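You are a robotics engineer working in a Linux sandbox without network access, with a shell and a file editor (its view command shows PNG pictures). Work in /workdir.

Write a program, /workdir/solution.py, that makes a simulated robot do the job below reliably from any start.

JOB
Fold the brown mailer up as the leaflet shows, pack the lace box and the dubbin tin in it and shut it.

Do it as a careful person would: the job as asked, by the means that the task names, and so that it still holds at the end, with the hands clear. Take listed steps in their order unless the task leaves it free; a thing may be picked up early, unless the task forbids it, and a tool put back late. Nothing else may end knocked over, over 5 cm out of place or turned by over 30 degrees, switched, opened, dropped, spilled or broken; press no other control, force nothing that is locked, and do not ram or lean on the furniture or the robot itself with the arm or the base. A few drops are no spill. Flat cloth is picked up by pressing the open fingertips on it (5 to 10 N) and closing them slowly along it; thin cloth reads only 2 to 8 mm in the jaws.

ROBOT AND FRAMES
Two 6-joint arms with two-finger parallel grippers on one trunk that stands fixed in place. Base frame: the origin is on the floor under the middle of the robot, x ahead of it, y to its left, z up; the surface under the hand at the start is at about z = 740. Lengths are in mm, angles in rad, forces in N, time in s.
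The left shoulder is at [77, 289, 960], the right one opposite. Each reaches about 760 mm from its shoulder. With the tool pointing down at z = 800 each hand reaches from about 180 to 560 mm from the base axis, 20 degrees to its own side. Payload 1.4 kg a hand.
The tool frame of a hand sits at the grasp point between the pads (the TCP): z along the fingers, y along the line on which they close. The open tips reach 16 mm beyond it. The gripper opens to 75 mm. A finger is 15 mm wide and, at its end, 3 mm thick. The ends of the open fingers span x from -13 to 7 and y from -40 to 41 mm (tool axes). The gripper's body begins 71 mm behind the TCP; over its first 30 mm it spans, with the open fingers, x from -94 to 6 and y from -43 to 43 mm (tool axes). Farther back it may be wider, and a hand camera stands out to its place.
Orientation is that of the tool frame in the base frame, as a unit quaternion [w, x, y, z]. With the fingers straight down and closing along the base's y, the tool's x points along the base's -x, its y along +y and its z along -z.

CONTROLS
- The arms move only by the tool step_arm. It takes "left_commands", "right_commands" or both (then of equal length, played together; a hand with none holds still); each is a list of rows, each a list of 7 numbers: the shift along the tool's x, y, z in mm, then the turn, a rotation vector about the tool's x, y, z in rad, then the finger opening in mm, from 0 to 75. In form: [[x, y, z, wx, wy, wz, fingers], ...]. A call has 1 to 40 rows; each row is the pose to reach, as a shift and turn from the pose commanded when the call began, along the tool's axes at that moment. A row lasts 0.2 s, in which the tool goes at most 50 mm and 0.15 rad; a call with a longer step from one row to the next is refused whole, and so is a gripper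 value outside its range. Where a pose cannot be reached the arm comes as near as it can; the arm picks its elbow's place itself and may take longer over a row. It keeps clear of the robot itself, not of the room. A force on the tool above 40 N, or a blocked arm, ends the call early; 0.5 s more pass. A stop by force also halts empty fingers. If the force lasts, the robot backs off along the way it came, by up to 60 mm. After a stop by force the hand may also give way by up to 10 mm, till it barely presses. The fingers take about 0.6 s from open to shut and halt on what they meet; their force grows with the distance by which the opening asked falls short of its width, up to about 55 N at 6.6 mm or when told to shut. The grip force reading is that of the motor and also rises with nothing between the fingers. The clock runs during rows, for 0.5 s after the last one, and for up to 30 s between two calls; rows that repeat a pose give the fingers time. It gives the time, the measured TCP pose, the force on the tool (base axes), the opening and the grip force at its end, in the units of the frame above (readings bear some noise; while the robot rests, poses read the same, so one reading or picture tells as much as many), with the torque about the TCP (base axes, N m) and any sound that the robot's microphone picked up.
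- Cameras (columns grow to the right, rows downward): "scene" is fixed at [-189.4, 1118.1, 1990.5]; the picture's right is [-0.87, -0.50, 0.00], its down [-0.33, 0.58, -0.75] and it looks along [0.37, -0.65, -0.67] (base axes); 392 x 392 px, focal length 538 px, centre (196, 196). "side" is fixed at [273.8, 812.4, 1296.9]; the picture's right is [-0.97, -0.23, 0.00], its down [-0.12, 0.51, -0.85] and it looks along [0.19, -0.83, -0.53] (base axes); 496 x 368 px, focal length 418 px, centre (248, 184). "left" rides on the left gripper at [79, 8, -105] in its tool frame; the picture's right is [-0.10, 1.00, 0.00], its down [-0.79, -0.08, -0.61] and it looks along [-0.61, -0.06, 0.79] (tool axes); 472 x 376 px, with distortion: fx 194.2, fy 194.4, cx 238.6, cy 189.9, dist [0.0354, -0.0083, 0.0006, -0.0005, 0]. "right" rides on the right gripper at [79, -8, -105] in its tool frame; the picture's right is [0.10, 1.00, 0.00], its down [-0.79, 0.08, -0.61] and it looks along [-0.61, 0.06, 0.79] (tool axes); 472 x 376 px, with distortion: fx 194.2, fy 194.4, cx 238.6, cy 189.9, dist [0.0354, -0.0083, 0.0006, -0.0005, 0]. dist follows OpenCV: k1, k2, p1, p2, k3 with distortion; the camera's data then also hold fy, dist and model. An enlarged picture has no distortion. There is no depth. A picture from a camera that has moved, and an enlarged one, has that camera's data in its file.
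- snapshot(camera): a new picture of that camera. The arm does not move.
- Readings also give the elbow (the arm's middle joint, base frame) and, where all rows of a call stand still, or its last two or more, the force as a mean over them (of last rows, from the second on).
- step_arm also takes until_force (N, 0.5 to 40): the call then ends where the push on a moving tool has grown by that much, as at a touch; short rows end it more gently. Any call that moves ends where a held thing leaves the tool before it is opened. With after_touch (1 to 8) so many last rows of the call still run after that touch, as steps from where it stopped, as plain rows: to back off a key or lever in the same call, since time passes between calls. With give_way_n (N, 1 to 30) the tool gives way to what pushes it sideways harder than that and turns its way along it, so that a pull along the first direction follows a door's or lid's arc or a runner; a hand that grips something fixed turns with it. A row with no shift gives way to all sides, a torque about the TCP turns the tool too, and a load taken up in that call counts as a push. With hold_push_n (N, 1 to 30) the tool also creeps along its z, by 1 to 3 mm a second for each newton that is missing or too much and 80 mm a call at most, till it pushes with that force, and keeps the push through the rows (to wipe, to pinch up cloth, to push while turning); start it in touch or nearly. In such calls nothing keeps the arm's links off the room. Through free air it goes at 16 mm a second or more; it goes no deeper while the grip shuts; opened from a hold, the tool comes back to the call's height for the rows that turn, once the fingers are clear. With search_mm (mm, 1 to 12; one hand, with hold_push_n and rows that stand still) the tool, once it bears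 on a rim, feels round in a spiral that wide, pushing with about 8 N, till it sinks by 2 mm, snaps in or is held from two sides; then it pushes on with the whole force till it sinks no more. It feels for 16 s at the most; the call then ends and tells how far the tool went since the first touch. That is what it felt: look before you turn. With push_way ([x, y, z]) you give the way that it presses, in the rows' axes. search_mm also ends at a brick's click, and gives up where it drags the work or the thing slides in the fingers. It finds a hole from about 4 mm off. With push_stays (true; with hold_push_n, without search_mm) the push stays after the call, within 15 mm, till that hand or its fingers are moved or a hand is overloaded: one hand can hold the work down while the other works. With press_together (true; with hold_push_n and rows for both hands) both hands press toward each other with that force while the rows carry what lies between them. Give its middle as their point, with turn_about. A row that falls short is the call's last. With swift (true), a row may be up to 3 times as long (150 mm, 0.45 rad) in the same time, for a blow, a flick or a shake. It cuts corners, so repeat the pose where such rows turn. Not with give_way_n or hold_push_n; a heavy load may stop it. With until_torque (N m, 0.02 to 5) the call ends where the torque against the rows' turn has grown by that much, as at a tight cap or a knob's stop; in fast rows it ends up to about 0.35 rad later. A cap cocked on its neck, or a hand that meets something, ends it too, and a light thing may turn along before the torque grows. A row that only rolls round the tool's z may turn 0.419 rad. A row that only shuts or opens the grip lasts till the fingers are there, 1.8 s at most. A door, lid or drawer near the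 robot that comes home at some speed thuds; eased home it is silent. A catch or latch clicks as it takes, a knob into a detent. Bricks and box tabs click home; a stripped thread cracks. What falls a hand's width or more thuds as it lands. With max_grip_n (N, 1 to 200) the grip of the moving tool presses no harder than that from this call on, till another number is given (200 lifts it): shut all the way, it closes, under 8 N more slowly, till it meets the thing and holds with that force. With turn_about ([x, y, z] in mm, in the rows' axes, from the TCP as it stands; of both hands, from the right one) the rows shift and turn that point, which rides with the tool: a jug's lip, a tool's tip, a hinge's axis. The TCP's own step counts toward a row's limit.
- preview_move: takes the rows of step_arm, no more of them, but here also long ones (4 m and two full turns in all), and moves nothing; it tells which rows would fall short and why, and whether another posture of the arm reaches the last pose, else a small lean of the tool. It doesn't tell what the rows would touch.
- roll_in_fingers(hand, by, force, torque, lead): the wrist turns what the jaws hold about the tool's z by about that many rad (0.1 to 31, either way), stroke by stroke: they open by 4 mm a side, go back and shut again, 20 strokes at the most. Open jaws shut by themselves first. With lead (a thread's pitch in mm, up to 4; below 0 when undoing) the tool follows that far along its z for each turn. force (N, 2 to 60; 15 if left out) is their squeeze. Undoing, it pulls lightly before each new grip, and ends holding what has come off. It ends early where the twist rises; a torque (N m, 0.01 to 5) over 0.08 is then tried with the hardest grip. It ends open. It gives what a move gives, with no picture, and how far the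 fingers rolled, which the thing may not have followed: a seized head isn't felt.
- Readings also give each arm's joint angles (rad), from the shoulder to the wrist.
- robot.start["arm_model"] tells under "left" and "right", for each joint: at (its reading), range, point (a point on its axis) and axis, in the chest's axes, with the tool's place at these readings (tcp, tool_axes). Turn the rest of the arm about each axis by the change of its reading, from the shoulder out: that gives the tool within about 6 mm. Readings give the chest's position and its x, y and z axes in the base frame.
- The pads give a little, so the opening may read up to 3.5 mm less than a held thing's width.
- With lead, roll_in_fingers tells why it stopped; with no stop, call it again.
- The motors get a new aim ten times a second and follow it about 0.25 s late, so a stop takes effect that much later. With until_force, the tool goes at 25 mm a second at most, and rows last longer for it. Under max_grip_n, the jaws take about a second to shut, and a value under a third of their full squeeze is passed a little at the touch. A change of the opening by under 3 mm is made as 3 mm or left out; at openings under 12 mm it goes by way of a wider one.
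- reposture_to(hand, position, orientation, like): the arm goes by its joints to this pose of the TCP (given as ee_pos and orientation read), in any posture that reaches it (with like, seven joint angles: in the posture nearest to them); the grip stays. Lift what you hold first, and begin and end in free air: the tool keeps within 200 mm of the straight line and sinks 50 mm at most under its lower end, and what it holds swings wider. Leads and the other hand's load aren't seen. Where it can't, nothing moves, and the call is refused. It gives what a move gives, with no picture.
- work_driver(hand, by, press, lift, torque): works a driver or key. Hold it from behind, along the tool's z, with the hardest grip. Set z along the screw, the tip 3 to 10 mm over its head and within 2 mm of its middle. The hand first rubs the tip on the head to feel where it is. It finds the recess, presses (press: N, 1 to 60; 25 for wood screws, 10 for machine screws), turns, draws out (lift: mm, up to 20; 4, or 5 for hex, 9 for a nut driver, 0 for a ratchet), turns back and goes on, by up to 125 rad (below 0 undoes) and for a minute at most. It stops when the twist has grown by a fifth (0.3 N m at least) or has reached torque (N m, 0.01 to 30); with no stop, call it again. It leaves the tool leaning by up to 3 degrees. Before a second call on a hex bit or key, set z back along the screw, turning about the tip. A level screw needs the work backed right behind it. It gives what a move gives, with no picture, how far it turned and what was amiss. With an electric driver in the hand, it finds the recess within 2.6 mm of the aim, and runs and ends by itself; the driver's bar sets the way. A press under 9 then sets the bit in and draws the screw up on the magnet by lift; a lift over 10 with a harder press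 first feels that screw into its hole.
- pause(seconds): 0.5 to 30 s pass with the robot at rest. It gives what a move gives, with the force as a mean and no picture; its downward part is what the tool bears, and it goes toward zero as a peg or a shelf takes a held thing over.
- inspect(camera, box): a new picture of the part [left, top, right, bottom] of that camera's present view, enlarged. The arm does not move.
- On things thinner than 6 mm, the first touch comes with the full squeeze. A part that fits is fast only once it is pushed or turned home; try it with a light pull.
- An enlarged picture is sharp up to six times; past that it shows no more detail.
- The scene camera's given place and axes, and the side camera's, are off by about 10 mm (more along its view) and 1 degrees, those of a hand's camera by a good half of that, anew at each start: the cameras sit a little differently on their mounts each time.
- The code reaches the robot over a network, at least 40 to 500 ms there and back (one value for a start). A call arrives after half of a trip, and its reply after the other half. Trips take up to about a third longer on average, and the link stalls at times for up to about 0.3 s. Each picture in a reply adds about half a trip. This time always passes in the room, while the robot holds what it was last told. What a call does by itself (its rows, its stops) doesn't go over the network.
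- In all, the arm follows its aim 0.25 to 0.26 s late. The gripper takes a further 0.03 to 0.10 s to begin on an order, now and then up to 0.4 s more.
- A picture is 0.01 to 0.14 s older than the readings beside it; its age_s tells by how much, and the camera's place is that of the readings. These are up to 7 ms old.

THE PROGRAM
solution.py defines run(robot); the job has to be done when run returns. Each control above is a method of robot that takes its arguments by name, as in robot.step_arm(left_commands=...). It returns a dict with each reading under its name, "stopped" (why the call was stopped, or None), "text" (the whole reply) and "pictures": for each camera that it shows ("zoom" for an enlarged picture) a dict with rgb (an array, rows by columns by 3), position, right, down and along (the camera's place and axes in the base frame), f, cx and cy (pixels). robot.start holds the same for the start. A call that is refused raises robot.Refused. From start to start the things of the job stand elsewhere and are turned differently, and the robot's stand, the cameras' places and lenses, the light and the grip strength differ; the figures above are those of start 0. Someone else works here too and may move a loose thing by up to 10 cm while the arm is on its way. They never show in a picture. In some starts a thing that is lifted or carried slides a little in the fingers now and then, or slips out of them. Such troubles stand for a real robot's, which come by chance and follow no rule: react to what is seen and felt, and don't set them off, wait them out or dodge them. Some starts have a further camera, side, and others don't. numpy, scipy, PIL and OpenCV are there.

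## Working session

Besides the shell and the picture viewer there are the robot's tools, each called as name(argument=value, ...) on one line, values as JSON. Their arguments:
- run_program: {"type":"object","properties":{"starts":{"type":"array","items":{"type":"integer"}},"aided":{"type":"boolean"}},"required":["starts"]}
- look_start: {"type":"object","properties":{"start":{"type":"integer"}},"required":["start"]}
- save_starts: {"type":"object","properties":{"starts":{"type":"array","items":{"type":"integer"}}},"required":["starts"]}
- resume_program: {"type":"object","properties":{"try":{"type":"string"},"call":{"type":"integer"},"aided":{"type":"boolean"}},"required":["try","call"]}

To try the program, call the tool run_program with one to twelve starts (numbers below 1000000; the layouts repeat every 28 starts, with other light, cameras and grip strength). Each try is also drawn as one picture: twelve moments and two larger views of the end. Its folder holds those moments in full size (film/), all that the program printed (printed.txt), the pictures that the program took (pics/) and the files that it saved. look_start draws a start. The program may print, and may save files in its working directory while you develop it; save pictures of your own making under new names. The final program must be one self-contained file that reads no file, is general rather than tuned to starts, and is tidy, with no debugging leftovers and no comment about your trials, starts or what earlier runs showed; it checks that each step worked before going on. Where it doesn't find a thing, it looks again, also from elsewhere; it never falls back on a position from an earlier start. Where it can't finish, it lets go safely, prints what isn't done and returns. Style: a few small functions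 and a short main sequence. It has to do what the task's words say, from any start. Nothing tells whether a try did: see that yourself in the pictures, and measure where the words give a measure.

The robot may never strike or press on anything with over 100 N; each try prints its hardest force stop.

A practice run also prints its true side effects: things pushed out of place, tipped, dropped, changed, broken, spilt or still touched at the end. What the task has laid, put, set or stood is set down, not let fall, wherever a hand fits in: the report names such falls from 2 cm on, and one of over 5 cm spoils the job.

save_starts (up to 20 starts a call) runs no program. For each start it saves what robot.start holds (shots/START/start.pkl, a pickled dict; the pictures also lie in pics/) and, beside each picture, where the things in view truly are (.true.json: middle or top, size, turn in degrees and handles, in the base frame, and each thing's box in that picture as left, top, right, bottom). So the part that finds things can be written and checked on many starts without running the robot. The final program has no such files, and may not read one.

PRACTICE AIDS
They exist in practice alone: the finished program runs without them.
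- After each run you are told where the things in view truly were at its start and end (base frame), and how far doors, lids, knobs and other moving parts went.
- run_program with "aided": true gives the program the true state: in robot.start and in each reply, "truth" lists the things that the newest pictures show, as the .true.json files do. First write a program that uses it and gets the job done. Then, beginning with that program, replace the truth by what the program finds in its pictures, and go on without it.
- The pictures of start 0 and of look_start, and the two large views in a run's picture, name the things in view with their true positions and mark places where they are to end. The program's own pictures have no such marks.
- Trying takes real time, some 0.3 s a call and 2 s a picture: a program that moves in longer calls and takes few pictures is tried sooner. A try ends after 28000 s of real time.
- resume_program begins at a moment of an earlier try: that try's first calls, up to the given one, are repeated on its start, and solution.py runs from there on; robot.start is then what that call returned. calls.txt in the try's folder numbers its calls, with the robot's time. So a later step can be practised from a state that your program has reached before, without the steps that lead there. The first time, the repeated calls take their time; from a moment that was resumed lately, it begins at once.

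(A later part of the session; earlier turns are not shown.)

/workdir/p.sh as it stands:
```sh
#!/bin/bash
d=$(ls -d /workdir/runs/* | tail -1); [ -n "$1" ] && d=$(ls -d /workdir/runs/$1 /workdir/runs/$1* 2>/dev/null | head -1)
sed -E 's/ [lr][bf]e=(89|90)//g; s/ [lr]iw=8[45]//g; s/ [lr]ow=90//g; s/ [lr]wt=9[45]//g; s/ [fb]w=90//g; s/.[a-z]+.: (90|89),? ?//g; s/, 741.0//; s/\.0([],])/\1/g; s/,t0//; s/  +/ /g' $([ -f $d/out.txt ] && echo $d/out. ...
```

```bash
cd /workdir && ./p.sh 065_start0 | sed -n '/== raise_front/,$p' | grep -vE 'arc |lay ' | cut -c1-190 | head -120
```

```text
== raise_front_and_back 146 285 cpu 15
 seen #162 [365.6 36.5] -179.1 {} | true M[367, 28],180 
 seen #171 [367.3 38.5] -178.8 {'f': 11} | true M[367, 28],180 fw=10
 seen #187 [364.2 32.5] -179.3 {} | true M[366, 26, 742],180 fw=10
 seen #196 [365.1 33.3] -179.5 {'t': 10} | true M[366, 26, 742],180 fw=10 tf=11
pass 1 #211 [ 3.8 -2. 177.1] F [-0.7 0.8 0.7] g0 M[354, 40],-179 fw=10
under #213 [115. -1.1 16.3] F [-0.3 -0.1 -0.9] g0 M[354, 40],-179 fw=10 tf=11
overfold 4 #220 [17.7 -3.1 14.6] F [-1.4 0.9 -1.1] g0 M[354, 40],-179 fw=10
 survey [274.2 13.1] 176.5 [('back', 61), ('lid', -64), ('front', 29)] 0.02 #226 M[354, 40, 742],-179 fw=10 tf=11
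 survey [280.6 45.4] 167.3 [('back', 73), ('lid', -84), ('front', 11)] 0.02 #229 M[354, 40, 742],-179 fw=10 tf=11
 survey [291.1 46.7] -177.1 [('back', 61), ('lid', -70), ('front', 6)] 0.05 #232 M[354, 40, 742],-179 fw=10 tf=11
pass 1 #247 [ 7.4 -1.7 176.3] F [-4.8 -0.5 -1.8] g0 M[354, 40],-179 bw=102 fw=10 l=7
under #249 [114.1 -0.5 15.7] F [-0.4 -0.5 0.1] g0 M[354, 40],-179 bw=50 fw=10 l=1 tf=8
overfold 6 #258 [15.2 -1.3 19.2] F [-12.3 -2.1 -14. ] g0 M[354, 40],-179 bw=158 fw=10 l=-70 lbe=-70 rbe=-70 tf=4
 survey [343.9 49.3] -176.5 [('back', 85), ('lid', -36), ('front', 7)] 0.02 #264 M[354, 40],-179 bw=88 fw=10 l=-38 lbe=-39 rbe=-39 tf=7
 survey [347.5 48.2] -176.7 [('back', 85), ('lid', -36), ('front', 6)] 0.02 #267 M[354, 40],-179 bw=88 fw=10 l=-38 lbe=-39 rbe=-39 tf=7
held #277 [24.6 -8.6 4.7] F [ 0.4 0.4 -20.7] g0 M[354, 40],-179 bw=88 fw=10 l=-38 lbe=-39 rbe=-39
overfold 6 #288 [ 12.3 -26.4 21.5] F [-10.7 -1.2 -13.3] g0 M[354, 35],-178 bw=87 fw=154 l=-38 lbe=-39 lfe=-57 rbe=-39 rfe=-57
 seen #293 [341.8 50.1] -178.1 {'f': 97, 'b': 88, 'l': -38} | true M[354, 35],-178 bw=87 fw=92 l=-38 lbe=-39 lfe=-30 rbe=-39 rfe=-30 tf=7
== turn_ears_in 293 528 cpu 23
pinched #296 [-60.5 -29.5 38.4] F [-0.4 0. -0.3] g3 M[354, 42, 742],-179,t1 bw=86 fw=89 l=-38 lbe=-39 lfe=-30 rbe=-39 rfe=-30
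 survey [371.3 13.4] -90.6 [('back', 81), ('lid', -40), ('front', 101)] 0.03 #302 M[372, 4],-92 lbe=-39 lfe=-30 rbe=-39 rfe=-30
-1 ear half #313 [130.8 -46.1 15.4] F [-0.9 0.9 0.3] g0 M[373, 4],-92 bw=82 l=-39 lbe=-39 lfe=26 rbe=-39 rfe=-30
-1 ear #314 [ 58.6 -36.8 17.5] F [-0.6 0.3 -1.9] g0 M[373, 4],-92 bw=82 fw=83 l=-39 lbe=-39 lfe=151 rbe=-39 rfe=-30
-1 ear off #315 [179.4 -11.2 119.9] F [-0.3 2.5 -0. ] g0 M[373, 4],-92 bw=82 fw=83 l=-39 lfe=86 rbe=-39 rfe=-30
1 ear half #317 [131.9 44.5 14.2] F [-1.6 -2.7 1.1] g0 M[373, 4],-92 bw=81 fw=83 lbe=35 lfe=86 rbe=-39 rfe=-30
1 ear #318 [57.8 36.3 17.6] F [-0.5 0.1 -0.3] g0 M[373, 4],-92 bw=81 fw=83 l=-39 lbe=149 lfe=86 rbe=-39 rfe=-30
1 ear off #319 [180.8 9.7 118.5] F [0.6 0.6 0.9] g0 M[373, 4],-92 bw=81 fw=83 lbe=85 lfe=86 rbe=-39 rfe=-30
 survey [371. 12.9] -90.6 [('front', 92), ('back', 82), ('lid', -42)] 0.02 #323 M[373, 4],-92 lbe=85 lfe=86 rbe=-39 rfe=-30
 shows left front ear [-2592 -28 0]
 shows left back ear [-1984 -1861 -1140]
-1 ear half #335 [131.6 -45.9 13.3] F [-0.2 1.9 -0.7] g0 M[373, 4],-92 bw=81 fw=89 l=-39 lbe=85 lfe=86 rbe=-39 rfe=26
-1 ear #336 [ 57.9 -35.5 16.1] F [-0.5 0.1 -0.9] g0 M[373, 4],-92 bw=81 fw=85 l=-39 lbe=85 lfe=86 rbe=-39 rfe=151
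-1 ear off #337 [180.6 -10.9 119.1] F [1. 0.4 0.5] g0 M[373, 4],-92 bw=81 fw=84 l=-39 lbe=85 lfe=86 rfe=87
1 ear half #339 [130.6 44. 12.9] F [-1.5 -0.7 1.5] g0 M[373, 4],-92 bw=79 fw=84 lbe=85 lfe=86 rbe=37 rfe=87
1 ear #340 [57.9 36. 17.4] F [-0.7 0.9 -1.5] g0 M[373, 4],-92 bw=79 fw=84 l=-39 lbe=85 lfe=86 rbe=146 rfe=87
1 ear off #341 [181.3 9.6 117.1] F [0.4 1.4 0.6] g0 M[373, 4],-92 bw=79 fw=84 lbe=85 lfe=86 rbe=84 rfe=87
 survey [370.3 14.1] -90.5 [('front', 82), ('back', 79), ('lid', -42)] 0.02 #345 M[373, 4],-92 lbe=85 lfe=86 rbe=84 rfe=87
 shows right front ear [-3498 -122 -86]
 shows right back ear [-2156 -1928 -1160]
== lock_sides 345 655 cpu 26
 seen #356 [371. 10.9] -90.6 {} | true M[373, 4],-92 bw=79 fw=84 l=-39 lbe=85 lfe=86 rbe=84 rfe=87
 seen #365 [370.8 16.5] -90.4 {'ri': 9} | true M[373, 9],-92 bw=79 fw=84 l=-39 lbe=85 lfe=86 rbe=84 rfe=87 riw=12 rwt=-1
nudge #367 [ 71.9 -60.5 46.3] F [ 0.7 2.2 -0.6] g0 M[373, 9],-92 bw=79 fw=89 l=-39 lbe=85 lfe=86 rbe=84 rfe=87 riw=12 rwt=-1
nudged #368 [170.4 -87.9 109.7] F [-0. -0. -0.4] g0 M[373, 9],-92 bw=79 fw=89 l=-39 lbe=85 lfe=86 rbe=84 rfe=87 riw=12 rwt=-1
nudge #370 [122.7 100.9 120.5] F [-0.5 -1.5 1.1] g0 M[373, 9],-92 bw=79 fw=89 l=-40 lbe=85 lfe=86 rbe=84 rfe=87 tf=7
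nudged #371 [189.4 135.5 132.1] F [0.5 0.9 0.6] g0 M[373, 9],-92 bw=79 fw=89 l=-40 lbe=85 lfe=86 rbe=84 rfe=87
side up #375 [127. -9.3 87.1] F [-1. -0.4 0.3] g40 M[374, 9],-92 bw=79 fw=89 lbe=85 lfe=86 rbe=84 rfe=88 riw=21 row=66 rwt=7
jaw 100 85 lag[-0.9 0.5 1.6] #377 [99.2 -9.8 84.7] F [-1. 0.5 0.4] g40 M[374, 9],-92 bw=79 fw=89 lbe=85 lfe=86 rbe=88 riw=18 row=86 rwt=5
jaw 88 82 lag[-0.9 0.5 1.6] #378 [ 89.4 -10.8 81.3] F [-2.9 1.1 -1.7] g40 M[374, 9],-92 bw=79 fw=89 lbe=85 lfe=86 riw=22 rwt=10
jaw 80 75 lag[-0.9 0.5 1.6] #379 [ 80.7 -10.6 74.1] F [-2.9 0.1 -4.8] g40 M[374, 9],-92 bw=79 fw=89 lbe=85 lfe=86 rbe=91 riw=30 rwt=32
jaw 76 66 lag[-0.9 0.5 1.6] #380 [76.3 -9.9 66.2] F [-2.6 0.2 -5.4] g40 M[374, 9],-92 bw=79 fw=89 lbe=85 lfe=86 rbe=94 riw=30 rwt=59
jaw 73 58 lag[ 2.5 -0.5 -1.1] #383 [72.1 -7.9 59.5] F [ 1.4 -0.9 -4.2] g40 M[374, 9],-92 bw=80 fw=89 lbe=85 lfe=86 rbe=95 riw=34 row=89 rwt=74
jaw 71 51 lag[ 3.2 -1.9 -3.2] #385 [70. -8.1 52.7] F [ 0.3 -0.6 -4.9] g37 M[374, 9],-92 bw=81 fw=89 lbe=85 lfe=86 rbe=95 riw=50 rwt=72
jaw 71 43 lag[ 3.2 -1.9 -3.2] #386 [69.5 -8.5 42.9] F [-0.6 -1. -3.4] g33 M[374, 9],-92 bw=81 fw=89 lbe=85 lfe=86 rbe=93 riw=69 rwt=70
jaw 73 34 lag[ 3.2 -1.9 -3.2] #387 [71.2 -9.7 33.7] F [ 1.2 0.1 -1.7] g28 M[374, 9],-92 bw=81 fw=89 lbe=85 lfe=86 riw=81 row=88 rwt=70
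jaw 72 26 lag[ 8.3 -2.9 -2.5] #390 [72.2 -8.9 25.6] F [ 2.6 -0.6 1. ] g34 M[374, 9],-92 bw=81 fw=89 lbe=85 lfe=86 riw=87 row=89 rwt=69
jaw 70 19 lag[ 8.3 -2.9 -2.5] #391 [71.6 -9.8 19.4] F [ 0.4 0.5 -1.6] g36 M[374, 9],-92 bw=81 fw=89 lbe=85 lfe=86 riw=91 row=89 rwt=68
pinched #392 [ 95.8 -10.6 17.9] F [-0.8 0.1 7.9] g8 M[374, 8, 742],-91 bw=82 fw=89 lbe=85 lfe=86 riw=111 rwt=69
grip 200 #393 [93.9 -9.8 18.8] F [ -0.7 1.5 -20.9] g8 M[373, 8],-92 bw=83 fw=89 lbe=85 lfe=86 riw=111 rwt=69
grip 26 #394 [94.3 -9.8 18.9] F [ -1.1 2.4 -23.1] g9 M[373, 8],-92 bw=83 fw=89 lbe=85 lfe=86 riw=111 rwt=69
grip 19 #395 [94.3 -8.6 17.9] F [ 0.3 0.1 -19.3] g9 M[373, 8],-92 bw=83 fw=89 lbe=85 lfe=86 riw=110 rwt=70
grip 13 #396 [94.7 -9.5 15.7] F [ 1.1 -1.1 -11.8] g9 M[373, 8],-92 bw=83 fw=89 lbe=85 lfe=86 riw=110 rwt=70
press 0 #401 [72.6 0.6 65.9] F [ 0.2 -0.4 -3.3] g0 M[373, 8],-92 bw=83 fw=89 lbe=85 lfe=86 rbe=88 rfe=87 riw=75 row=50 rwt=43
press 10 #402 [72.5 2.1 64.9] F [ 2.3 -2. -8.5] g0 M[373, 8],-92 bw=83 fw=89 lbe=85 lfe=86 rfe=87 riw=76 row=50 rwt=43
press 20 #403 [72.4 1.2 63.9] F [ 4.2 -2.4 -14.4] g0 M[373, 8],-92 bw=84 fw=89 lbe=85 lfe=86 rbe=91 rfe=87 riw=80 row=51 rwt=39
press 25 #404 [72.6 0.4 63.4] F [ 3.7 -2.4 -18.4] g0 M[373, 8],-92 bw=84 fw=89 lbe=85 lfe=86 rbe=92 rfe=87 riw=82 row=51 rwt=38
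press 29 #405 [72.1 -0. 62.8] F [ 5.7 -2.7 -20. ] g0 M[373, 8],-92 bw=85 fw=89 l=-40 lbe=85 lfe=86 rbe=92 rfe=87 riw=83 row=51 rwt=36
press 33 #406 [72.4 -0.6 61.7] F [ 4.5 -1. -23.2] g0 M[373, 8],-92 bw=86 fw=89 l=-40 lbe=85 lfe=86 rbe=93 rfe=87 row=51 rwt=36
press 37 #407 [73.3 -1.1 60. ] F [ 6.3 -2. -23.1] g0 M[373, 8],-92 bw=86 fw=89 l=-40 lbe=85 lfe=86 rbe=92 rfe=86 row=51 rwt=36
side 0 clicks #408 [150.3 -0.9 117.4] F [1.2 1.3 0.2] g0 M[373, 8],-92 bw=87 fw=89 lbe=85 lfe=86 rbe=84 rfe=86 riw=65 row=47 rwt=39
 survey [370.4 -5.1] -90.3 [('lid', -45)] 0.04 #413 M[373, 8],-92 lbe=85 lfe=86 rbe=84 rfe=86 riw=65 row=47 rwt=39
 shows right outer [-4942 -3492 -1010]
nudge #425 [ 71.8 -59.1 45.8] F [-0.3 1. 0.6] g0 M[373, 8],-92 bw=86 l=-40 lbe=85 lfe=86 rbe=84 rfe=86 riw=65 row=47 rwt=39
nudged #426 [170.6 -89.9 108.6] F [ 0.6 1.1 -0. ] g0 M[373, 8],-92 bw=86 l=-40 lbe=85 lfe=86 rbe=84 rfe=86 riw=65 row=47 rwt=39
nudge #428 [121.3 100.2 122.6] F [ 0.2 -1.1 -0.1] g0 M[373, 7],-92 bw=86 l=-40 lbe=85 lfe=86 rbe=84 rfe=86 riw=65 row=47 rwt=39
nudged #429 [189.5 135.7 134.6] F [0.8 2. 0.5] g0 M[373, 7],-92 bw=85 l=-40 lbe=85 lfe=86 rbe=84 rfe=86 riw=65 row=47 rwt=39
side up #433 [125.4 -8.7 89. ] F [ 0.1 -0.5 -0.2] g40 M[373, 7],-92 bw=85 l=-40 lbe=85 lfe=86 rbe=84 rfe=86 riw=65 row=47 rwt=39
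jaw 100 85 lag[0. 0. 0.] #434 [100.4 -10.5 83.7] F [0.1 0. 1. ] g40 M[373, 7],-92 bw=85 l=-40 lbe=85 lfe=86 rbe=84 rfe=86 riw=65 row=47 rwt=39
jaw 88 82 lag[0. 0. 0.] #435 [ 87.9 -11.8 80.1] F [-1.3 0.3 -3. ] g40 M[373, 7],-92 bw=85 l=-40 lbe=85 lfe=86 rbe=84 rfe=86 riw=65 row=47 rwt=39
jaw 80 75 lag[0. 0. 0.] #436 [ 90.9 -11.7 66.5] F [ -9.8 3. -10.6] g40 M[373, 7],-91 bw=86 l=-40 lbe=85 lfe=86 rbe=79 rfe=86 riw=38 row=34 rwt=83
jaw 76 66 lag[-7.8 4.4 12. ] #439 [ 74.2 -10.6 66.5] F [-1.2 0.1 1.2] g40 M[373, 7],-91 bw=88 l=-40 lbe=85 lfe=86 rbe=92 rfe=92 riw=78 row=22 rwt=62
jaw 73 58 lag[-3.9 1.9 5.4] #442 [71.3 -8.7 59.3] F [ 0.7 -0.6 -2.2] g40 M[373, 7],-91 bw=88 l=-40 lbe=85 lfe=86 rbe=92 rfe=92 riw=88 row=18 rwt=63
jaw 71 51 lag[-3.9 1.9 5.4] #443 [71. -9.3 51.8] F [-0.8 -1.2 -0.6] g37 M[373, 7],-91 bw=88 l=-40 lbe=85 lfe=86 rbe=91 rfe=91 riw=92 row=16 rwt=66
jaw 71 43 lag[-1.8 1.3 2.1] #446 [70. -7.5 44.5] F [ 0.7 -0.1 -2.2] g34 M[373, 7],-91 bw=88 fw=91 l=-40 lbe=85 lfe=86 rbe=88 rfe=88 riw=93 row=13 rwt=66
jaw 73 34 lag[ 0.7 -1.4 -0.4] #449 [71.7 -7.6 35.1] F [ 0.2 -0.2 -3.2] g30 M[373, 7],-91 bw=88 fw=92 l=-40 lbe=85 lfe=86 rbe=84 rfe=82 riw=93 row=6 rwt=64
jaw 72 26 lag[ 0.7 -1.4 -0.4] #450 [72. -9.4 26.7] F [-1.4 0.3 -1.1] g33 M[373, 7],-91 bw=88 fw=92 l=-40 lbe=85 lfe=86 rbe=84 rfe=81 riw=95 row=3 rwt=65
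jaw 70 19 lag[ 0.7 -1.4 -0.4] #451 [70.7 -9.9 20.2] F [-1.5 0.7 -1.3] g36 M[373, 7],-91 bw=88 fw=92 l=-40 lbe=85 lfe=86 rbe=84 rfe=81 riw=95 row=1 rwt=66
pinched #452 [85.3 -3.7 22.9] F [5.6 0.1 2.5] g2 M[369, 0],-88 bw=87 fw=91 l=-39 lbe=85 lfe=86 rbe=84 rfe=85 riw=65 row=17 rwt=44
grip 200 #453 [85.9 -3.3 23.1] F [ 4.9 -0.9 -23.5] g2 M[369, -1],-87 bw=87 fw=92 l=-39 lbe=85 lfe=86 rbe=84 rfe=85 riw=65 row=13 rwt=44
grip 26 #454 [86.9 -4.5 21.7] F [ 2.4 0.4 -21.7] g2 M[369, -1],-87 bw=87 fw=92 l=-39 lbe=85 lfe=86 rbe=84 rfe=85 riw=65 row=2 rwt=44
grip 19 #455 [86.2 -3.5 21.2] F [ 3.5 1.2 -19.5] g3 M[369, -1],-87 bw=87 fw=92 l=-39 lbe=85 lfe=86 rbe=84 rfe=85 riw=65 row=1 rwt=44
grip 13 #456 [87.1 -3.1 18.9] F [ 1.7 -1.2 -13.5] g3 M[369, -1],-87 bw=87 fw=92 l=-39 lbe=85 lfe=86 rbe=84 rfe=85 riw=65 row=1 rwt=44
press 0 #461 [77.1 1.2 60.8] F [ 0.7 0.1 -0.4] g0 M[369, -1],-87 bw=87 fw=91 l=-39 lbe=85 lfe=86 rbe=84 rfe=85 riw=64 row=14 rwt=42
press 10 #462 [85. -1.8 47.6] F [-0.4 -0.3 -1.6] g0 M[369, -1],-87 bw=87 fw=92 l=-39 lbe=85 lfe=86 rbe=84 rfe=81 riw=66 row=7 rwt=43
press 20 #463 [86. 0.6 46.2] F [ 2.3 -1.9 -7.8] g0 M[369, -1],-87 bw=87 fw=92 l=-39 lbe=85 lfe=86 rbe=84 rfe=80 riw=65 row=2 rwt=43
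press 25 #464 [85.6 2. 45.7] F [ 3.4 -4.2 -10.7] g0 M[369, -1],-87 bw=87 fw=92 l=-39 lbe=85 lfe=86 rbe=84 rfe=80 riw=65 rwt=43
press 29 #465 [84.6 0.8 45.9] F [ 2.3 -1.7 -15.5] g0 M[369, -1],-87 bw=87 fw=92 l=-39 lbe=85 lfe=86 rbe=84 rfe=79 riw=65 rwt=43
press 33 #466 [85.8 0.2 45.6] F [ 2.4 -2. -18. ] g0 M[369, -1],-87 bw=87 fw=92 l=-39 lbe=85 lfe=86 rbe=84 rfe=79 riw=65 rwt=43
press 37 #467 [85.6 -1.2 44.9] F [ 2.1 -1.1 -22.3] g0 M[369, -1],-87 bw=87 fw=92 l=-39 lbe=85 lfe=86 rbe=84 rfe=79 riw=65 rwt=43
side 0 clicks #468 [149.3 -0.1 117.8] F [-0. 0.7 0.4] g0 M[369, -1],-87 bw=87 fw=89 l=-39 lbe=85 lfe=86 rbe=84 rfe=74 riw=64 row=11 rwt=43
 survey [367. 9.2] -86.4 [('lid', -44)] 0.02 #473 M[369, -1],-87 lbe=85 lfe=86 rbe=84 rfe=74 riw=64 row=11 rwt=43
 shows right outer [2135 1263 179]
pinched #476 [ 30.3 -61.4 37.9] F [ 0.2 0.2 -0.1] g3 M[364, -1, 742],-87 bw=86 fw=89 l=-39 lbe=85 lfe=86 rbe=84 rfe=74 row=12
 survey [371.4 0.1] -89.1 [('back', 86), ('lid', -42), ('front', 81)] 0.04 #482 M[373, -9],-90 lbe=85 lfe=86 rbe=84 rfe=74 riw=64 row=12 rwt=43
nudge #494 [ 72.6 -61.1 46. ] F [ 0.6 1.3 -0. ] g0 M[373, -10],-90 bw=85 fw=89 l=-39 lbe=85 lfe=86 rbe=84 rfe=74 riw=64 row=12 rwt=43
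nudged #495 [171.2 -89.2 109.4] F [ 0.8 -0.9 -0.3] g0 M[373, -10],-90 bw=85 fw=89 l=-39 lbe=85 lfe=86 rbe=84 rfe=74 riw=64 row=12 rwt=43
nudge #497 [121.8 118.5 134.8] F [-1.6 -6.1 -6.4] g0 M[373, -10],-90 bw=92 fw=89 l=-32 lbe=85 lfe=86 rbe=83 rfe=74 riw=64 tf=7
nudged #498 [189.2 136.5 135.7] F [ 0.6 1.7 -0. ] g0 M[373, -10],-90 fw=89 l=-34 lbe=85 lfe=86 rbe=83 rfe=74 row=12
side up #502 [126. -9.7 87.9] F [ 0.4 -0.3 0.9] g40 M[373, -10],-90 fw=89 lbe=85 lfe=86 rbe=83 rfe=74 riw=64 row=12 rwt=43
jaw 100 85 lag[0. 0. 0.] #503 [100. -10.8 84. ] F [ 0.4 0.5 -0. ] g40 M[373, -10],-90 fw=88 lbe=85 lfe=86 rbe=83 rfe=74 riw=69 row=18 rwt=48
jaw 88 82 lag[-1.8 0.7 1.3] #505 [ 88.3 -11.1 80.7] F [-1.3 0.8 0.5] g40 M[373, -10],-90 fw=87 lbe=85 lfe=86 rbe=83 rfe=75 riw=74 row=22 rwt=53
jaw 80 75 lag[-1.8 0.7 1.3] #506 [78. -9.4 83.7] F [-13.8 5.8 -24.1] g40 M[373, -10],-90 bw=89 fw=87 lbe=85 lfe=86 rbe=104 rfe=100 riw=58 row=30 rwt=70
side 0 clicks #507 [ 95.1 -8.9 139.1] F [ 1.3 -0.5 -0.1] g40 M[373, -10],-90 bw=89 fw=87 l=-34 lbe=85 lfe=86 rbe=84 rfe=87 riw=65 rwt=44
 survey [370.3 0.7] -89.2 [('lid', -36)] 0.02 #512 M[373, -10],-90 lbe=85 lfe=86 rbe=84 rfe=87 riw=65 row=23 rwt=44
 shows right outer [2236 1291 500]
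nudge #524 [ 72.9 -60.3 45.1] F [-0.1 1.9 -0.1] g0 M[373, -10],-90 bw=89 fw=89 l=-34 lbe=85 lfe=86 rbe=84 rfe=87 riw=65 row=23 rwt=44
nudged #525 [172.1 -90.3 108.9] F [0. 0.2 1.2] g0 M[373, -10],-90 bw=89 fw=89 l=-34 lbe=85 lfe=86 rbe=84 rfe=87 riw=65 row=23 rwt=44
nudge #527 [121.3 113.3 130. ] F [-0.3 -4.9 -4.5] g0 M[373, -10],-90 bw=92 fw=89 l=-27 lbe=85 lfe=86 rbe=83 rfe=87 riw=65 rlw=3 tf=7
nudged #528 [190.3 136.9 135.1] F [ 0.2 1. -0.2] g0 M[373, -10],-90 fw=89 l=-32 lbe=85 lfe=86 rbe=83 rfe=87 rlw=1 row=12
```

```bash
cd /workdir && for s in 3 8 9 15 16 17 21 22 24 26 27; do echo "start $s"; ./p.sh 065_start$s | sed -n '/== raise_front/,/== crease_lid/p' | grep -E "nudge|overfold|side [0-9]|survey.*back" | sed -E 's/ (liw|llw|rlw|lwt|rwt|riw|low|row|tf)=-?[0-9]+//g; s/M\[[^]]*\],-?[0-9]+//' | cut -c1-150; done
```

```text
start 3
overfold 7 #196 [13.9 -1.8 19. ] F [-13.7 -1.7 -16. ] g0  bw=158 fw=25 l=-65 lbe=-68 rbe=-68
 survey [321.1 29.7] -179.9 [('back', 91), ('lid', -40), ('front', 26)] 0.01 #202  bw=89 fw=25 l=-35 lbe=-38 rbe=-38
overfold 6 #223 [ 13.5 -25.9 18. ] F [-5.5 -0.6 -9.3] g0  bw=88 fw=158 l=-35 lbe=-38 lfe=-69 rbe=-38 rfe=-69
 survey [373.5 1. ] -90.7 [('back', 87), ('lid', -37), ('front', 90)] 0.01 #237  lbe=-38 lfe=-38 rbe=-38 rfe=-38
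 survey [372.1 0.3] -90.8 [('front', 87), ('back', 82), ('lid', -39)] 0.01 #259  lbe=86 lfe=86 rbe=-38 rfe=-38
 survey [373.7 2.2] -90.8 [('front', 78), ('back', 81), ('lid', -39)] 0.01 #281  lbe=86 lfe=86 rbe=85 rfe=88
nudge #303 [ 70.9 -60.2 44.7] F [-0. 0.6 1.1] g0  bw=79 fw=91 l=-35 lbe=86 lfe=86 rbe=85 rfe=88
nudged #304 [169.6 -89.6 107.1] F [0.2 1. 0.1] g0  bw=79 fw=91 l=-35 lbe=86 lfe=86 rbe=85 rfe=88
nudge #306 [122.5 117.2 131.1] F [-2.5 -5.2 -4.4] g0  bw=92 fw=91 l=-33 lbe=86 lfe=86 rbe=85 rfe=88
nudged #307 [190.5 135.9 135.4] F [ 1.4 2.5 -0.2] g0  fw=91 l=-33 lbe=86 lfe=86 rbe=85 rfe=88
side 2 clicks #344 [150.4 0.3 116.4] F [-0.1 0.3 1.1] g0  bw=88 fw=89 lbe=86 lfe=86
side 2 clicks #403 [153.1 1. 116.4] F [ 0.5 -0.6 1.7] g0  bw=89 fw=89
start 8
overfold 3 #198 [19.1 -4.1 18.1] F [-0.1 0.1 0.1] g0  fw=24
 survey [275.3 -22.4] 7.1 [('back', 81), ('lid', -70), ('front', 42)] 0.02 #204  fw=24
 survey [349.3 -45.2] -2.6 [('back', 14), ('lid', -25), ('front', 24)] 0.03 #207  fw=24
 survey [345.3 -47.9] -2.9 [('back', -1), ('lid', 2), ('front', 22)] 0.02 #210  fw=24
overfold 7 #236 [12.5 -1.3 19.3] F [ -9.7 -2.8 -13.5] g0  bw=159 fw=24 l=-62 lbe=-70 rbe=-70
 survey [347.4 -46.4] -2.6 [('back', 93), ('lid', -38), ('front', 22)] 0.01 #242  bw=89 fw=24 l=-34 lbe=-39 rbe=-39
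overfold 6 #263 [ 12.7 -25.9 18.1] F [-4.7 -0.4 -9.1] g0  bw=89 fw=158 l=-34 lbe=-39 lfe=-69 rbe=-39 rfe=-69
 survey [375.1 -5. ] -89.3 [('back', 81), ('lid', -36), ('front', 90)] 0.02 #277  lbe=-39 lfe=-39 rbe=-39 rfe=-39
 survey [373.9 -6.7] -89.3 [('front', 87), ('back', 82), ('lid', -38)] 0.01 #300  lbe=85 lfe=86 rbe=-39 rfe=-39
 survey [373.8 -5.4] -89.1 [('front', 82), ('back', 80), ('lid', -37)] 0.01 #321  lbe=85 lfe=86 rbe=84 rfe=87
nudge #344 [ 71.9 -61.2 45.7] F [ 0.8 1.5 -0.4] g0  bw=79 fw=89 l=-35 lbe=85 lfe=86 rbe=84 rfe=87
nudged #345 [170.8 -90. 109. ] F [ 0.3 -0.1 0.8] g0  bw=79 fw=89 l=-35 lbe=85 lfe=86 rbe=84 rfe=87
nudge #347 [122.5 109.6 127.1] F [-1.4 -3.6 -2.8] g0  bw=92 fw=89 l=-28 lbe=85 lfe=86 rbe=84 rfe=87
nudged #348 [190.9 134.4 134.8] F [ 0.4 1.8 -0.4] g0  bw=92 fw=89 l=-28 lbe=85 lfe=86 rbe=84 rfe=87
side 2 clicks #383 [150.5 0.1 117.5] F [-0.5 -1.1 1.1] g0  bw=88 fw=88 lbe=85 lfe=86
side 2 clicks #449 [150.5 0.2 117.8] F [ 0.6 -0.8 0.7] g0  bw=89 fw=89
start 9
overfold 7 #206 [13.9 -2.9 18.8] F [-11.8 -1.7 -15.8] g0  bw=159 fw=18 l=-63 lbe=-71 rbe=-71
 survey [366.7 38. ] -179.8 [('back', 94), ('lid', -41), ('front', 21)] 0.01 #212  fw=18 l=-34 lbe=-39 rbe=-39
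overfold 6 #233 [ 11.6 -25.1 22.1] F [-10.6 -1.5 -13.7] g0  fw=156 l=-34 lbe=-39 lfe=-63 rbe=-39 rfe=-63
 survey [379.8 8.4] -91.0 [('back', 82), ('lid', -37), ('front', 94)] 0.04 #247  lbe=-39 lfe=-34 rbe=-39 rfe=-34
 survey [379. 6.9] -91.0 [('front', 89), ('back', 82), ('lid', -38)] 0.01 #269  lbe=85 lfe=87 rbe=-39 rfe=-34
 survey [379. 8.3] -91.0 [('front', 81), ('back', 79), ('lid', -37)] 0.02 #290  lbe=85 lfe=87 rbe=85 rfe=86
nudge #313 [ 72.1 -60. 44.4] F [-0.5 2. 0.1] g0  bw=79 fw=91 l=-35 lbe=85 lfe=87 rbe=85 rfe=86
nudged #314 [169.7 -88.8 107.8] F [-0.3 -0.1 1.6] g0  bw=79 fw=91 l=-35 lbe=85 lfe=87 rbe=85 rfe=86
nudge #316 [120.8 112.7 129.6] F [-1.5 -4.7 -4.6] g0  bw=92 fw=91 l=-29 lbe=85 lfe=87 rbe=85 rfe=86
nudged #317 [189.7 134.2 135. ] F [1. 2.5 0.1] g0  bw=92 fw=91 l=-29 lbe=85 lfe=87 rbe=85 rfe=86
side 2 clicks #351 [150.7 0.7 118. ] F [-0.3 -0.4 0.5] g0  bw=88 fw=89 lbe=85 lfe=87
side 2 clicks #409 [149.3 -0.1 117.4] F [-0.3 -0.1 1.5] g0  bw=89 fw=89
start 15
overfold 7 #214 [13.5 -1.7 19.8] F [-11.4 -2. -15.8] g0  bw=158 fw=25 l=-61 lbe=-68 rbe=-68
 survey [361. -43.1] 0.2 [('back', 92), ('lid', -37), ('front', 23)] 0.01 #220  bw=89 fw=25 l=-33 lbe=-38 rbe=-38
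overfold 6 #240 [ 12.8 -25.8 18.2] F [-4.6 -1.7 -9.2] g0  bw=89 fw=158 l=-33 lbe=-38 lfe=-69 rbe=-38 rfe=-69
 survey [372.9 -3.9] -89.1 [('back', 86), ('lid', -36), ('front', 90)] 0.02 #254  lbe=-38 lfe=-38 rbe=-38 rfe=-38
 survey [373.2 -4.8] -89.2 [('front', 86), ('back', 82), ('lid', -36)] 0.01 #276  lbe=84 lfe=88 rbe=-38 rfe=-38
 survey [373.3 -4. ] -89.2 [('front', 78), ('back', 80), ('lid', -36)] 0.02 #298  lbe=84 lfe=88 rbe=84 rfe=87
nudge #321 [ 70.6 -59.1 46.1] F [-0.8 0.8 -1.5] g0  bw=79 fw=91 l=-33 lbe=84 lfe=88 rbe=84 rfe=87
nudged #322 [168.6 -90.9 108.8] F [-0. -1. 0.1] g0  bw=79 fw=91 l=-33 lbe=84 lfe=88 rbe=84 rfe=87
nudge #324 [121.7 112.2 128.8] F [-1.7 -3.7 -3.5] g0  bw=92 fw=91 l=-29 lbe=84 lfe=88 rbe=84 rfe=87
nudged #325 [189.2 134.4 134.7] F [ 0.3 2.4 -0.2] g0  bw=91 fw=91 l=-29 lbe=84 lfe=88 rbe=84 rfe=87
side 2 clicks #354 [152.5 0.8 117. ] F [0.3 0.3 1.2] g0  bw=88 fw=89 lbe=84 lfe=88
side 2 clicks #412 [148.7 -1.4 116.6] F [0.3 0.4 0.8] g0  bw=89 fw=89
start 16
overfold 7 #191 [12.5 -1. 19.2] F [-10.5 -1.6 -14.4] g0  bw=158 fw=19 l=-64 lbe=-70 rbe=-70
 survey [349. -26.3] -1.9 [('back', 94), ('lid', -42), ('front', 17)] 0.01 #197  bw=89 fw=19 l=-35 lbe=-39 rbe=-39
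overfold 5 #218 [ 15. -25.4 21.2] F [-7.5 -1.1 -9. ] g0  bw=89 fw=156 l=-35 lbe=-39 lfe=-61 rbe=-39 rfe=-61
 survey [363.3 -3.2] -89.0 [('back', 81), ('lid', -37), ('front', 92)] 0.02 #232  lbe=-39 lfe=-33 rbe=-39 rfe=-33
 survey [373.1 -0.8] -89.7 [('back', 82), ('lid', -37), ('front', 96)] 0.02 #241  lbe=-38 lfe=-33 rbe=-36 rfe=-33
 survey [372.9 -1.4] -89.7 [('front', 90), ('back', 82), ('lid', -38)] 0.01 #262  lbe=87 lfe=86 rbe=-36 rfe=-33
 survey [372.6 -0.6] -89.6 [('front', 81), ('back', 79), ('lid', -38)] 0.02 #284  lbe=87 lfe=86 rbe=86 rfe=86
nudge #306 [ 71.3 -60.9 46.2] F [-0.4 2.5 -0.5] g0  bw=78 fw=92 l=-35 lbe=87 lfe=86 rbe=85 rfe=86
nudged #307 [170.8 -88.3 109.2] F [ 0.6 0.7 -0.3] g0  bw=78 fw=92 l=-35 lbe=87 lfe=86 rbe=85 rfe=86
nudge #309 [121.9 117.1 131.8] F [-2.8 -4.6 -5.2] g0  bw=92 fw=92 l=-32 lbe=87 lfe=86 rbe=85 rfe=86
nudged #310 [189.8 136. 134.8] F [ 1.2 1.7 -0.6] g0  bw=91 fw=92 l=-32 lbe=87 lfe=86 rbe=85 rfe=86
side 2 clicks #343 [149.1 0.9 117.3] F [ 0.8 -0.3 1. ] g0  bw=88 fw=89 l=-32 lbe=87 lfe=86
side 2 clicks #405 [152. -0.8 115.9] F [ 0.2 -0.7 1.1] g0  bw=89 fw=89
start 17
overfold 7 #260 [15.5 -3.5 17.3] F [-13.8 -1.4 -16.7] g0  bw=158 fw=16 l=-65 lbe=-70 rbe=-70
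 survey [372.2 -35.1] -0.3 [('back', 95), ('lid', -43), ('front', 14)] 0.01 #266  bw=89 fw=16 l=-36 lbe=-39 rbe=-39
overfold 4 #284 [ 12.4 -15.4 21.3] F [-10.5 0.1 -10.1] g0  bw=87 fw=157 l=-35 lbe=-39 lfe=-64 rbe=-39 rfe=-64
 survey [373.2 -4. ] -89.2 [('back', 86), ('lid', -38), ('front', 92)] 0.02 #298  lbe=-39 lfe=-35 rbe=-39 rfe=-35
 survey [375.5 -2. ] -89.0 [('front', 87), ('back', 81), ('lid', -37)] 0.02 #319  lbe=85 lfe=87 rbe=-38 rfe=-35
 survey [378.3 -0.1] -86.4 [('front', 79), ('back', 78), ('lid', -38)] 0.01 #340  lbe=85 lfe=87 rfe=88
 survey [372.2 -1.8] -88.9 [('back', 79), ('lid', -38), ('front', 80)] 0.02 #349  lbe=85 lfe=87 rfe=88
nudge #371 [ 65. -59.1 38.9] F [ 1. 3.9 -0. ] g0  bw=78 fw=92 l=-35 lbe=85 lfe=87 rfe=88
nudged #372 [167.1 -82.4 100.7] F [1.5 0.5 1.8] g0  bw=78 fw=92 l=-35 lbe=85 lfe=87 rfe=88
nudge #374 [118.6 122.7 134.7] F [-0.4 -4.9 -5.1] g0  bw=92 fw=92 l=-36 lbe=85 lfe=87 rfe=88
nudged #375 [186.8 141.4 137.2] F [0.4 1.8 0.1] g0  fw=92 l=-37 lbe=85 lfe=87 rfe=88
side 2 clicks #411 [146.6 6.3 115. ] F [1. 1.2 0.3] g0  bw=88 fw=91 lbe=85 lfe=87
side 2 clicks #467 [149. -1.9 117.5] F [0.4 0.3 0.9] g0  bw=89 fw=91
start 21
overfold 7 #200 [12.2 -1.4 21.4] F [-12.4 -1.4 -16.6] g0  bw=156 fw=9 l=-60 lbe=-63 rbe=-63
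 survey [368.2 31.2] 180.0 [('back', 90), ('lid', -36), ('front', 8)] 0.01 #206  bw=88 fw=9 l=-32 lbe=-34 rbe=-34
overfold 6 #227 [ 11.2 -25.4 22.9] F [ -8.3 -0.6 -12.4] g0  bw=85 fw=155 l=-32 lbe=-34 lfe=-58 rbe=-34 rfe=-58
 survey [374.4 2.8] -91.0 [('back', 80), ('lid', -35), ('front', 100)] 0.02 #241  lbe=-34 lfe=-31 rbe=-34 rfe=-31
 survey [373.5 3. ] -91.2 [('front', 96), ('back', 81), ('lid', -35)] 0.02 #264  lbe=85 lfe=88 rbe=-34 rfe=-31
 survey [373.9 4.6] -91.0 [('front', 85), ('back', 78), ('lid', -35)] 0.02 #286  lbe=85 lfe=88 rbe=83 rfe=88
nudge #309 [ 71.1 -59.1 46.9] F [-1. 0.1 -1.3] g0  bw=78 fw=88 l=-33 lbe=85 lfe=88 rbe=83 rfe=88
nudged #310 [172.3 -89.5 109.8] F [ 0.2 -0.4 -0. ] g0  bw=78 fw=88 l=-33 lbe=85 lfe=88 rbe=83 rfe=88
nudge #312 [123.4 106.4 125.9] F [-0.9 -3.1 -0.6] g0  bw=92 fw=88 l=-25 lbe=85 lfe=88 rbe=83 rfe=88
nudged #313 [190.4 135.2 136.4] F [ 0.9 -1.3 0.6] g0  fw=88 l=-27 lbe=85 lfe=88 rbe=83 rfe=88
side 2 clicks #347 [150.4 0.3 119.9] F [ 0.2 -1.1 0.6] g0  bw=88 fw=88 lbe=85 lfe=88
side 2 clicks #406 [150.2 -0.6 117.9] F [0.5 0.2 1.9] g0  bw=89 fw=89
start 22
overfold 8 #249 [12. -0.1 22.4] F [-10.5 -1.4 -16.1] g0  bw=155 fw=20 l=-61 lbe=-58 rbe=-58
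 survey [352.3 -38.5] -1.8 [('back', 87), ('lid', -34), ('front', 14)] 0.01 #255  bw=87 fw=20 l=-33 lbe=-31 rbe=-31
overfold 6 #277 [ 13.7 -26.7 18.8] F [-6. -1.6 -9.3] g0  bw=87 fw=158 l=-33 lbe=-31 lfe=-67 rbe=-31 rfe=-67
 survey [379.1 -5.4] -89.3 [('back', 85), ('lid', -35), ('front', 90)] 0.02 #291  lbe=-31 lfe=-37 rbe=-31 rfe=-37
 survey [377.5 -5.6] -89.5 [('front', 88), ('back', 80), ('lid', -36)] 0.01 #313  lbe=87 lfe=86 rbe=-31 rfe=-37
 survey [377.6 -4. ] -89.3 [('front', 79), ('back', 77), ('lid', -35)] 0.02 #335  lbe=87 lfe=86 rbe=84 rfe=87
nudge #373 [ 71.4 -60.3 46.7] F [ 0.7 2.2 -0.4] g0  bw=77 fw=88 l=-33 lbe=87 lfe=86 rbe=84 rfe=87
nudged #374 [170.3 -89.3 110.1] F [ 0.8 -1.2 0.4] g0  bw=77 fw=88 l=-33 lbe=87 lfe=86 rbe=84 rfe=87
nudge #376 [122.6 109.1 128.1] F [-1.1 -3.5 -1.7] g0  bw=92 fw=88 l=-26 lbe=87 lfe=86 rbe=84 rfe=87
nudged #377 [189.9 135.4 136.6] F [-0.6 -0.9 0.3] g0  bw=89 fw=88 l=-27 lbe=87 lfe=86 rbe=84 rfe=87
side 2 clicks #414 [150.7 -0.3 117.9] F [ 0.1 -0.3 1.8] g0  bw=88 fw=88 lbe=87 lfe=86
side 2 clicks #474 [151. 0. 119.5] F [-0. 0.4 0.8] g0  bw=89 fw=89
start 24
overfold 8 #210 [13.3 -0.4 18.7] F [-10.7 -2.1 -16. ] g0  bw=158 fw=26 l=-63 lbe=-69 rbe=-69
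 survey [369.6 -36.3] -1.3 [('back', 95), ('lid', -43), ('front', 23)] 0.01 #216  bw=89 fw=26 l=-34 lbe=-38 rbe=-38
overfold 5 #236 [ 15.8 -27.3 20.7] F [-7.5 0.3 -9.4] g0  bw=89 fw=157 l=-34 lbe=-38 lfe=-65 rbe=-38 rfe=-65
 survey [375.2 -2.5] -89.2 [('back', 87), ('lid', -37), ('front', 93)] 0.01 #250  lbe=-38 lfe=-35 rbe=-38 rfe=-35
 survey [375.7 -3. ] -89.0 [('front', 86), ('back', 82), ('lid', -36)] 0.01 #271  lbe=86 lfe=87 rbe=-38 rfe=-35
 survey [373.8 -1.6] -89.2 [('front', 78), ('back', 80), ('lid', -38)] 0.01 #293  lbe=86 lfe=87 rbe=84 rfe=86
nudge #316 [ 71.5 -60.7 45.7] F [ 0.5 1.4 -2. ] g0  bw=79 l=-34 lbe=86 lfe=87 rbe=84 rfe=86
nudged #317 [171.4 -90.7 108.9] F [1.8 0.1 0.6] g0  bw=79 l=-34 lbe=86 lfe=87 rbe=84 rfe=86
nudge #319 [121. 111.7 128.7] F [-1.6 -4.1 -3.1] g0  bw=92 l=-30 lbe=86 lfe=87 rbe=84 rfe=86
nudged #320 [189.6 134.5 135.9] F [ 0.1 0.7 -1.2] g0  bw=91 l=-29 lbe=86 lfe=87 rbe=84 rfe=86
side 2 clicks #351 [150.1 -0.9 116.5] F [0.6 0.2 0.6] g0  bw=88 fw=88 lbe=86 lfe=86
side 2 clicks #410 [150. -0.5 117.3] F [0.7 0.9 0.8] g0  bw=89 fw=89
start 26
overfold 7 #185 [13. -0.2 20.8] F [-12.7 -3.3 -15.9] g0  bw=158 fw=19 l=-63 lbe=-67 rbe=-67
 survey [362. 27.1] -179.9 [('back', 90), ('lid', -38), ('front', 17)] 0.01 #191  bw=88 fw=19 l=-34 lbe=-37 rbe=-37
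overfold 6 #212 [ 11.7 -25. 18.7] F [-5.1 -0.7 -8.8] g0  bw=88 fw=158 l=-34 lbe=-37 lfe=-70 rbe=-37 rfe=-70
 survey [374.9 4.3] -90.9 [('back', 86), ('lid', -37), ('front', 89)] 0.02 #226  lbe=-37 lfe=-39 rbe=-37 rfe=-39
 survey [374.2 3.3] -90.8 [('front', 85), ('back', 82), ('lid', -38)] 0.01 #248  lbe=85 lfe=86 rbe=-36 rfe=-39
 survey [374.6 5.1] -90.7 [('front', 80), ('back', 79), ('lid', -38)] 0.01 #269  lbe=85 lfe=86 rbe=85 rfe=87
nudge #291 [ 70.9 -61.3 44.5] F [-0.5 1.4 -0. ] g0  bw=78 l=-34 lbe=85 lfe=86 rbe=85 rfe=87
nudged #292 [169.9 -89.9 106.4] F [0.2 0. 1. ] g0  bw=78 l=-34 lbe=85 lfe=86 rbe=85 rfe=87
nudge #294 [122. 114.1 129.4] F [-2.8 -4.2 -5. ] g0  bw=92 l=-30 lbe=85 lfe=86 rbe=85 rfe=87
nudged #295 [189.5 134.4 133.5] F [ 0.7 0.9 -0.5] g0  l=-30 lbe=85 lfe=86 rbe=85 rfe=87
side 2 clicks #329 [149.5 -1.6 116.7] F [ 0.5 -0.1 0.9] g0  bw=88 fw=88 lbe=85 lfe=86
side 2 clicks #388 [150. -0.5 117.3] F [0.5 0.3 1.4] g0  bw=89 fw=89
start 27
overfold 7 #203 [13. -2.3 22. ] F [-14.8 -2.6 -19. ] g0  bw=147 fw=11 l=-55 lbe=-29 rbe=-29
 survey [323. 38.] -178.2 [('back', 85), ('lid', -34), ('front', 12)] 0.01 #209  bw=82 fw=11 l=-29 lbe=-13 rbe=-13
overfold 6 #231 [ 11.1 -23.3 18.9] F [-4. -1.6 -8.4] g0  bw=82 fw=159 l=-29 lbe=-13 lfe=-71 rbe=-13 rfe=-71
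 survey [374.1 2.5] -90.7 [('back', 80), ('lid', -31), ('front', 89)] 0.05 #245  lbe=-13 lfe=-39 rbe=-13 rfe=-39
 survey [373.3 1.2] -90.6 [('front', 85), ('back', 75), ('lid', -32)] 0.02 #267  lbe=83 lfe=87 rbe=-13 rfe=-39
 survey [373.4 2.8] -91.2 [('front', 78), ('back', 73), ('lid', -29)] 0.02 #288  lbe=83 lfe=87 rbe=84 rfe=88
nudge #312 [ 71.4 -60.6 45.6] F [-0.7 1.1 -0.9] g0  bw=74 fw=89 l=-29 lbe=83 lfe=87 rbe=84 rfe=88
nudged #313 [170.2 -91.5 108.6] F [-0.6 0.4 0.8] g0  bw=74 fw=89 l=-29 lbe=83 lfe=87 rbe=84 rfe=88
nudge #315 [122.1 107.1 124.6] F [-0.4 -3.2 -1.9] g0  bw=92 fw=89 l=-27 lbe=83 lfe=87 rbe=84 rfe=88
nudged #316 [189.1 134.8 133.9] F [0.2 1.8 0.5] g0  bw=83 fw=89 l=-26 lbe=83 lfe=87 rbe=84 rfe=88
side 2 clicks #351 [149. -0.7 118.2] F [0.3 0.3 0.3] g0  bw=88 fw=88 lbe=83 lfe=87
side 2 clicks #409 [150.8 0.6 118.9] F [-0. -1.7 0.6] g0  bw=89 fw=89
```

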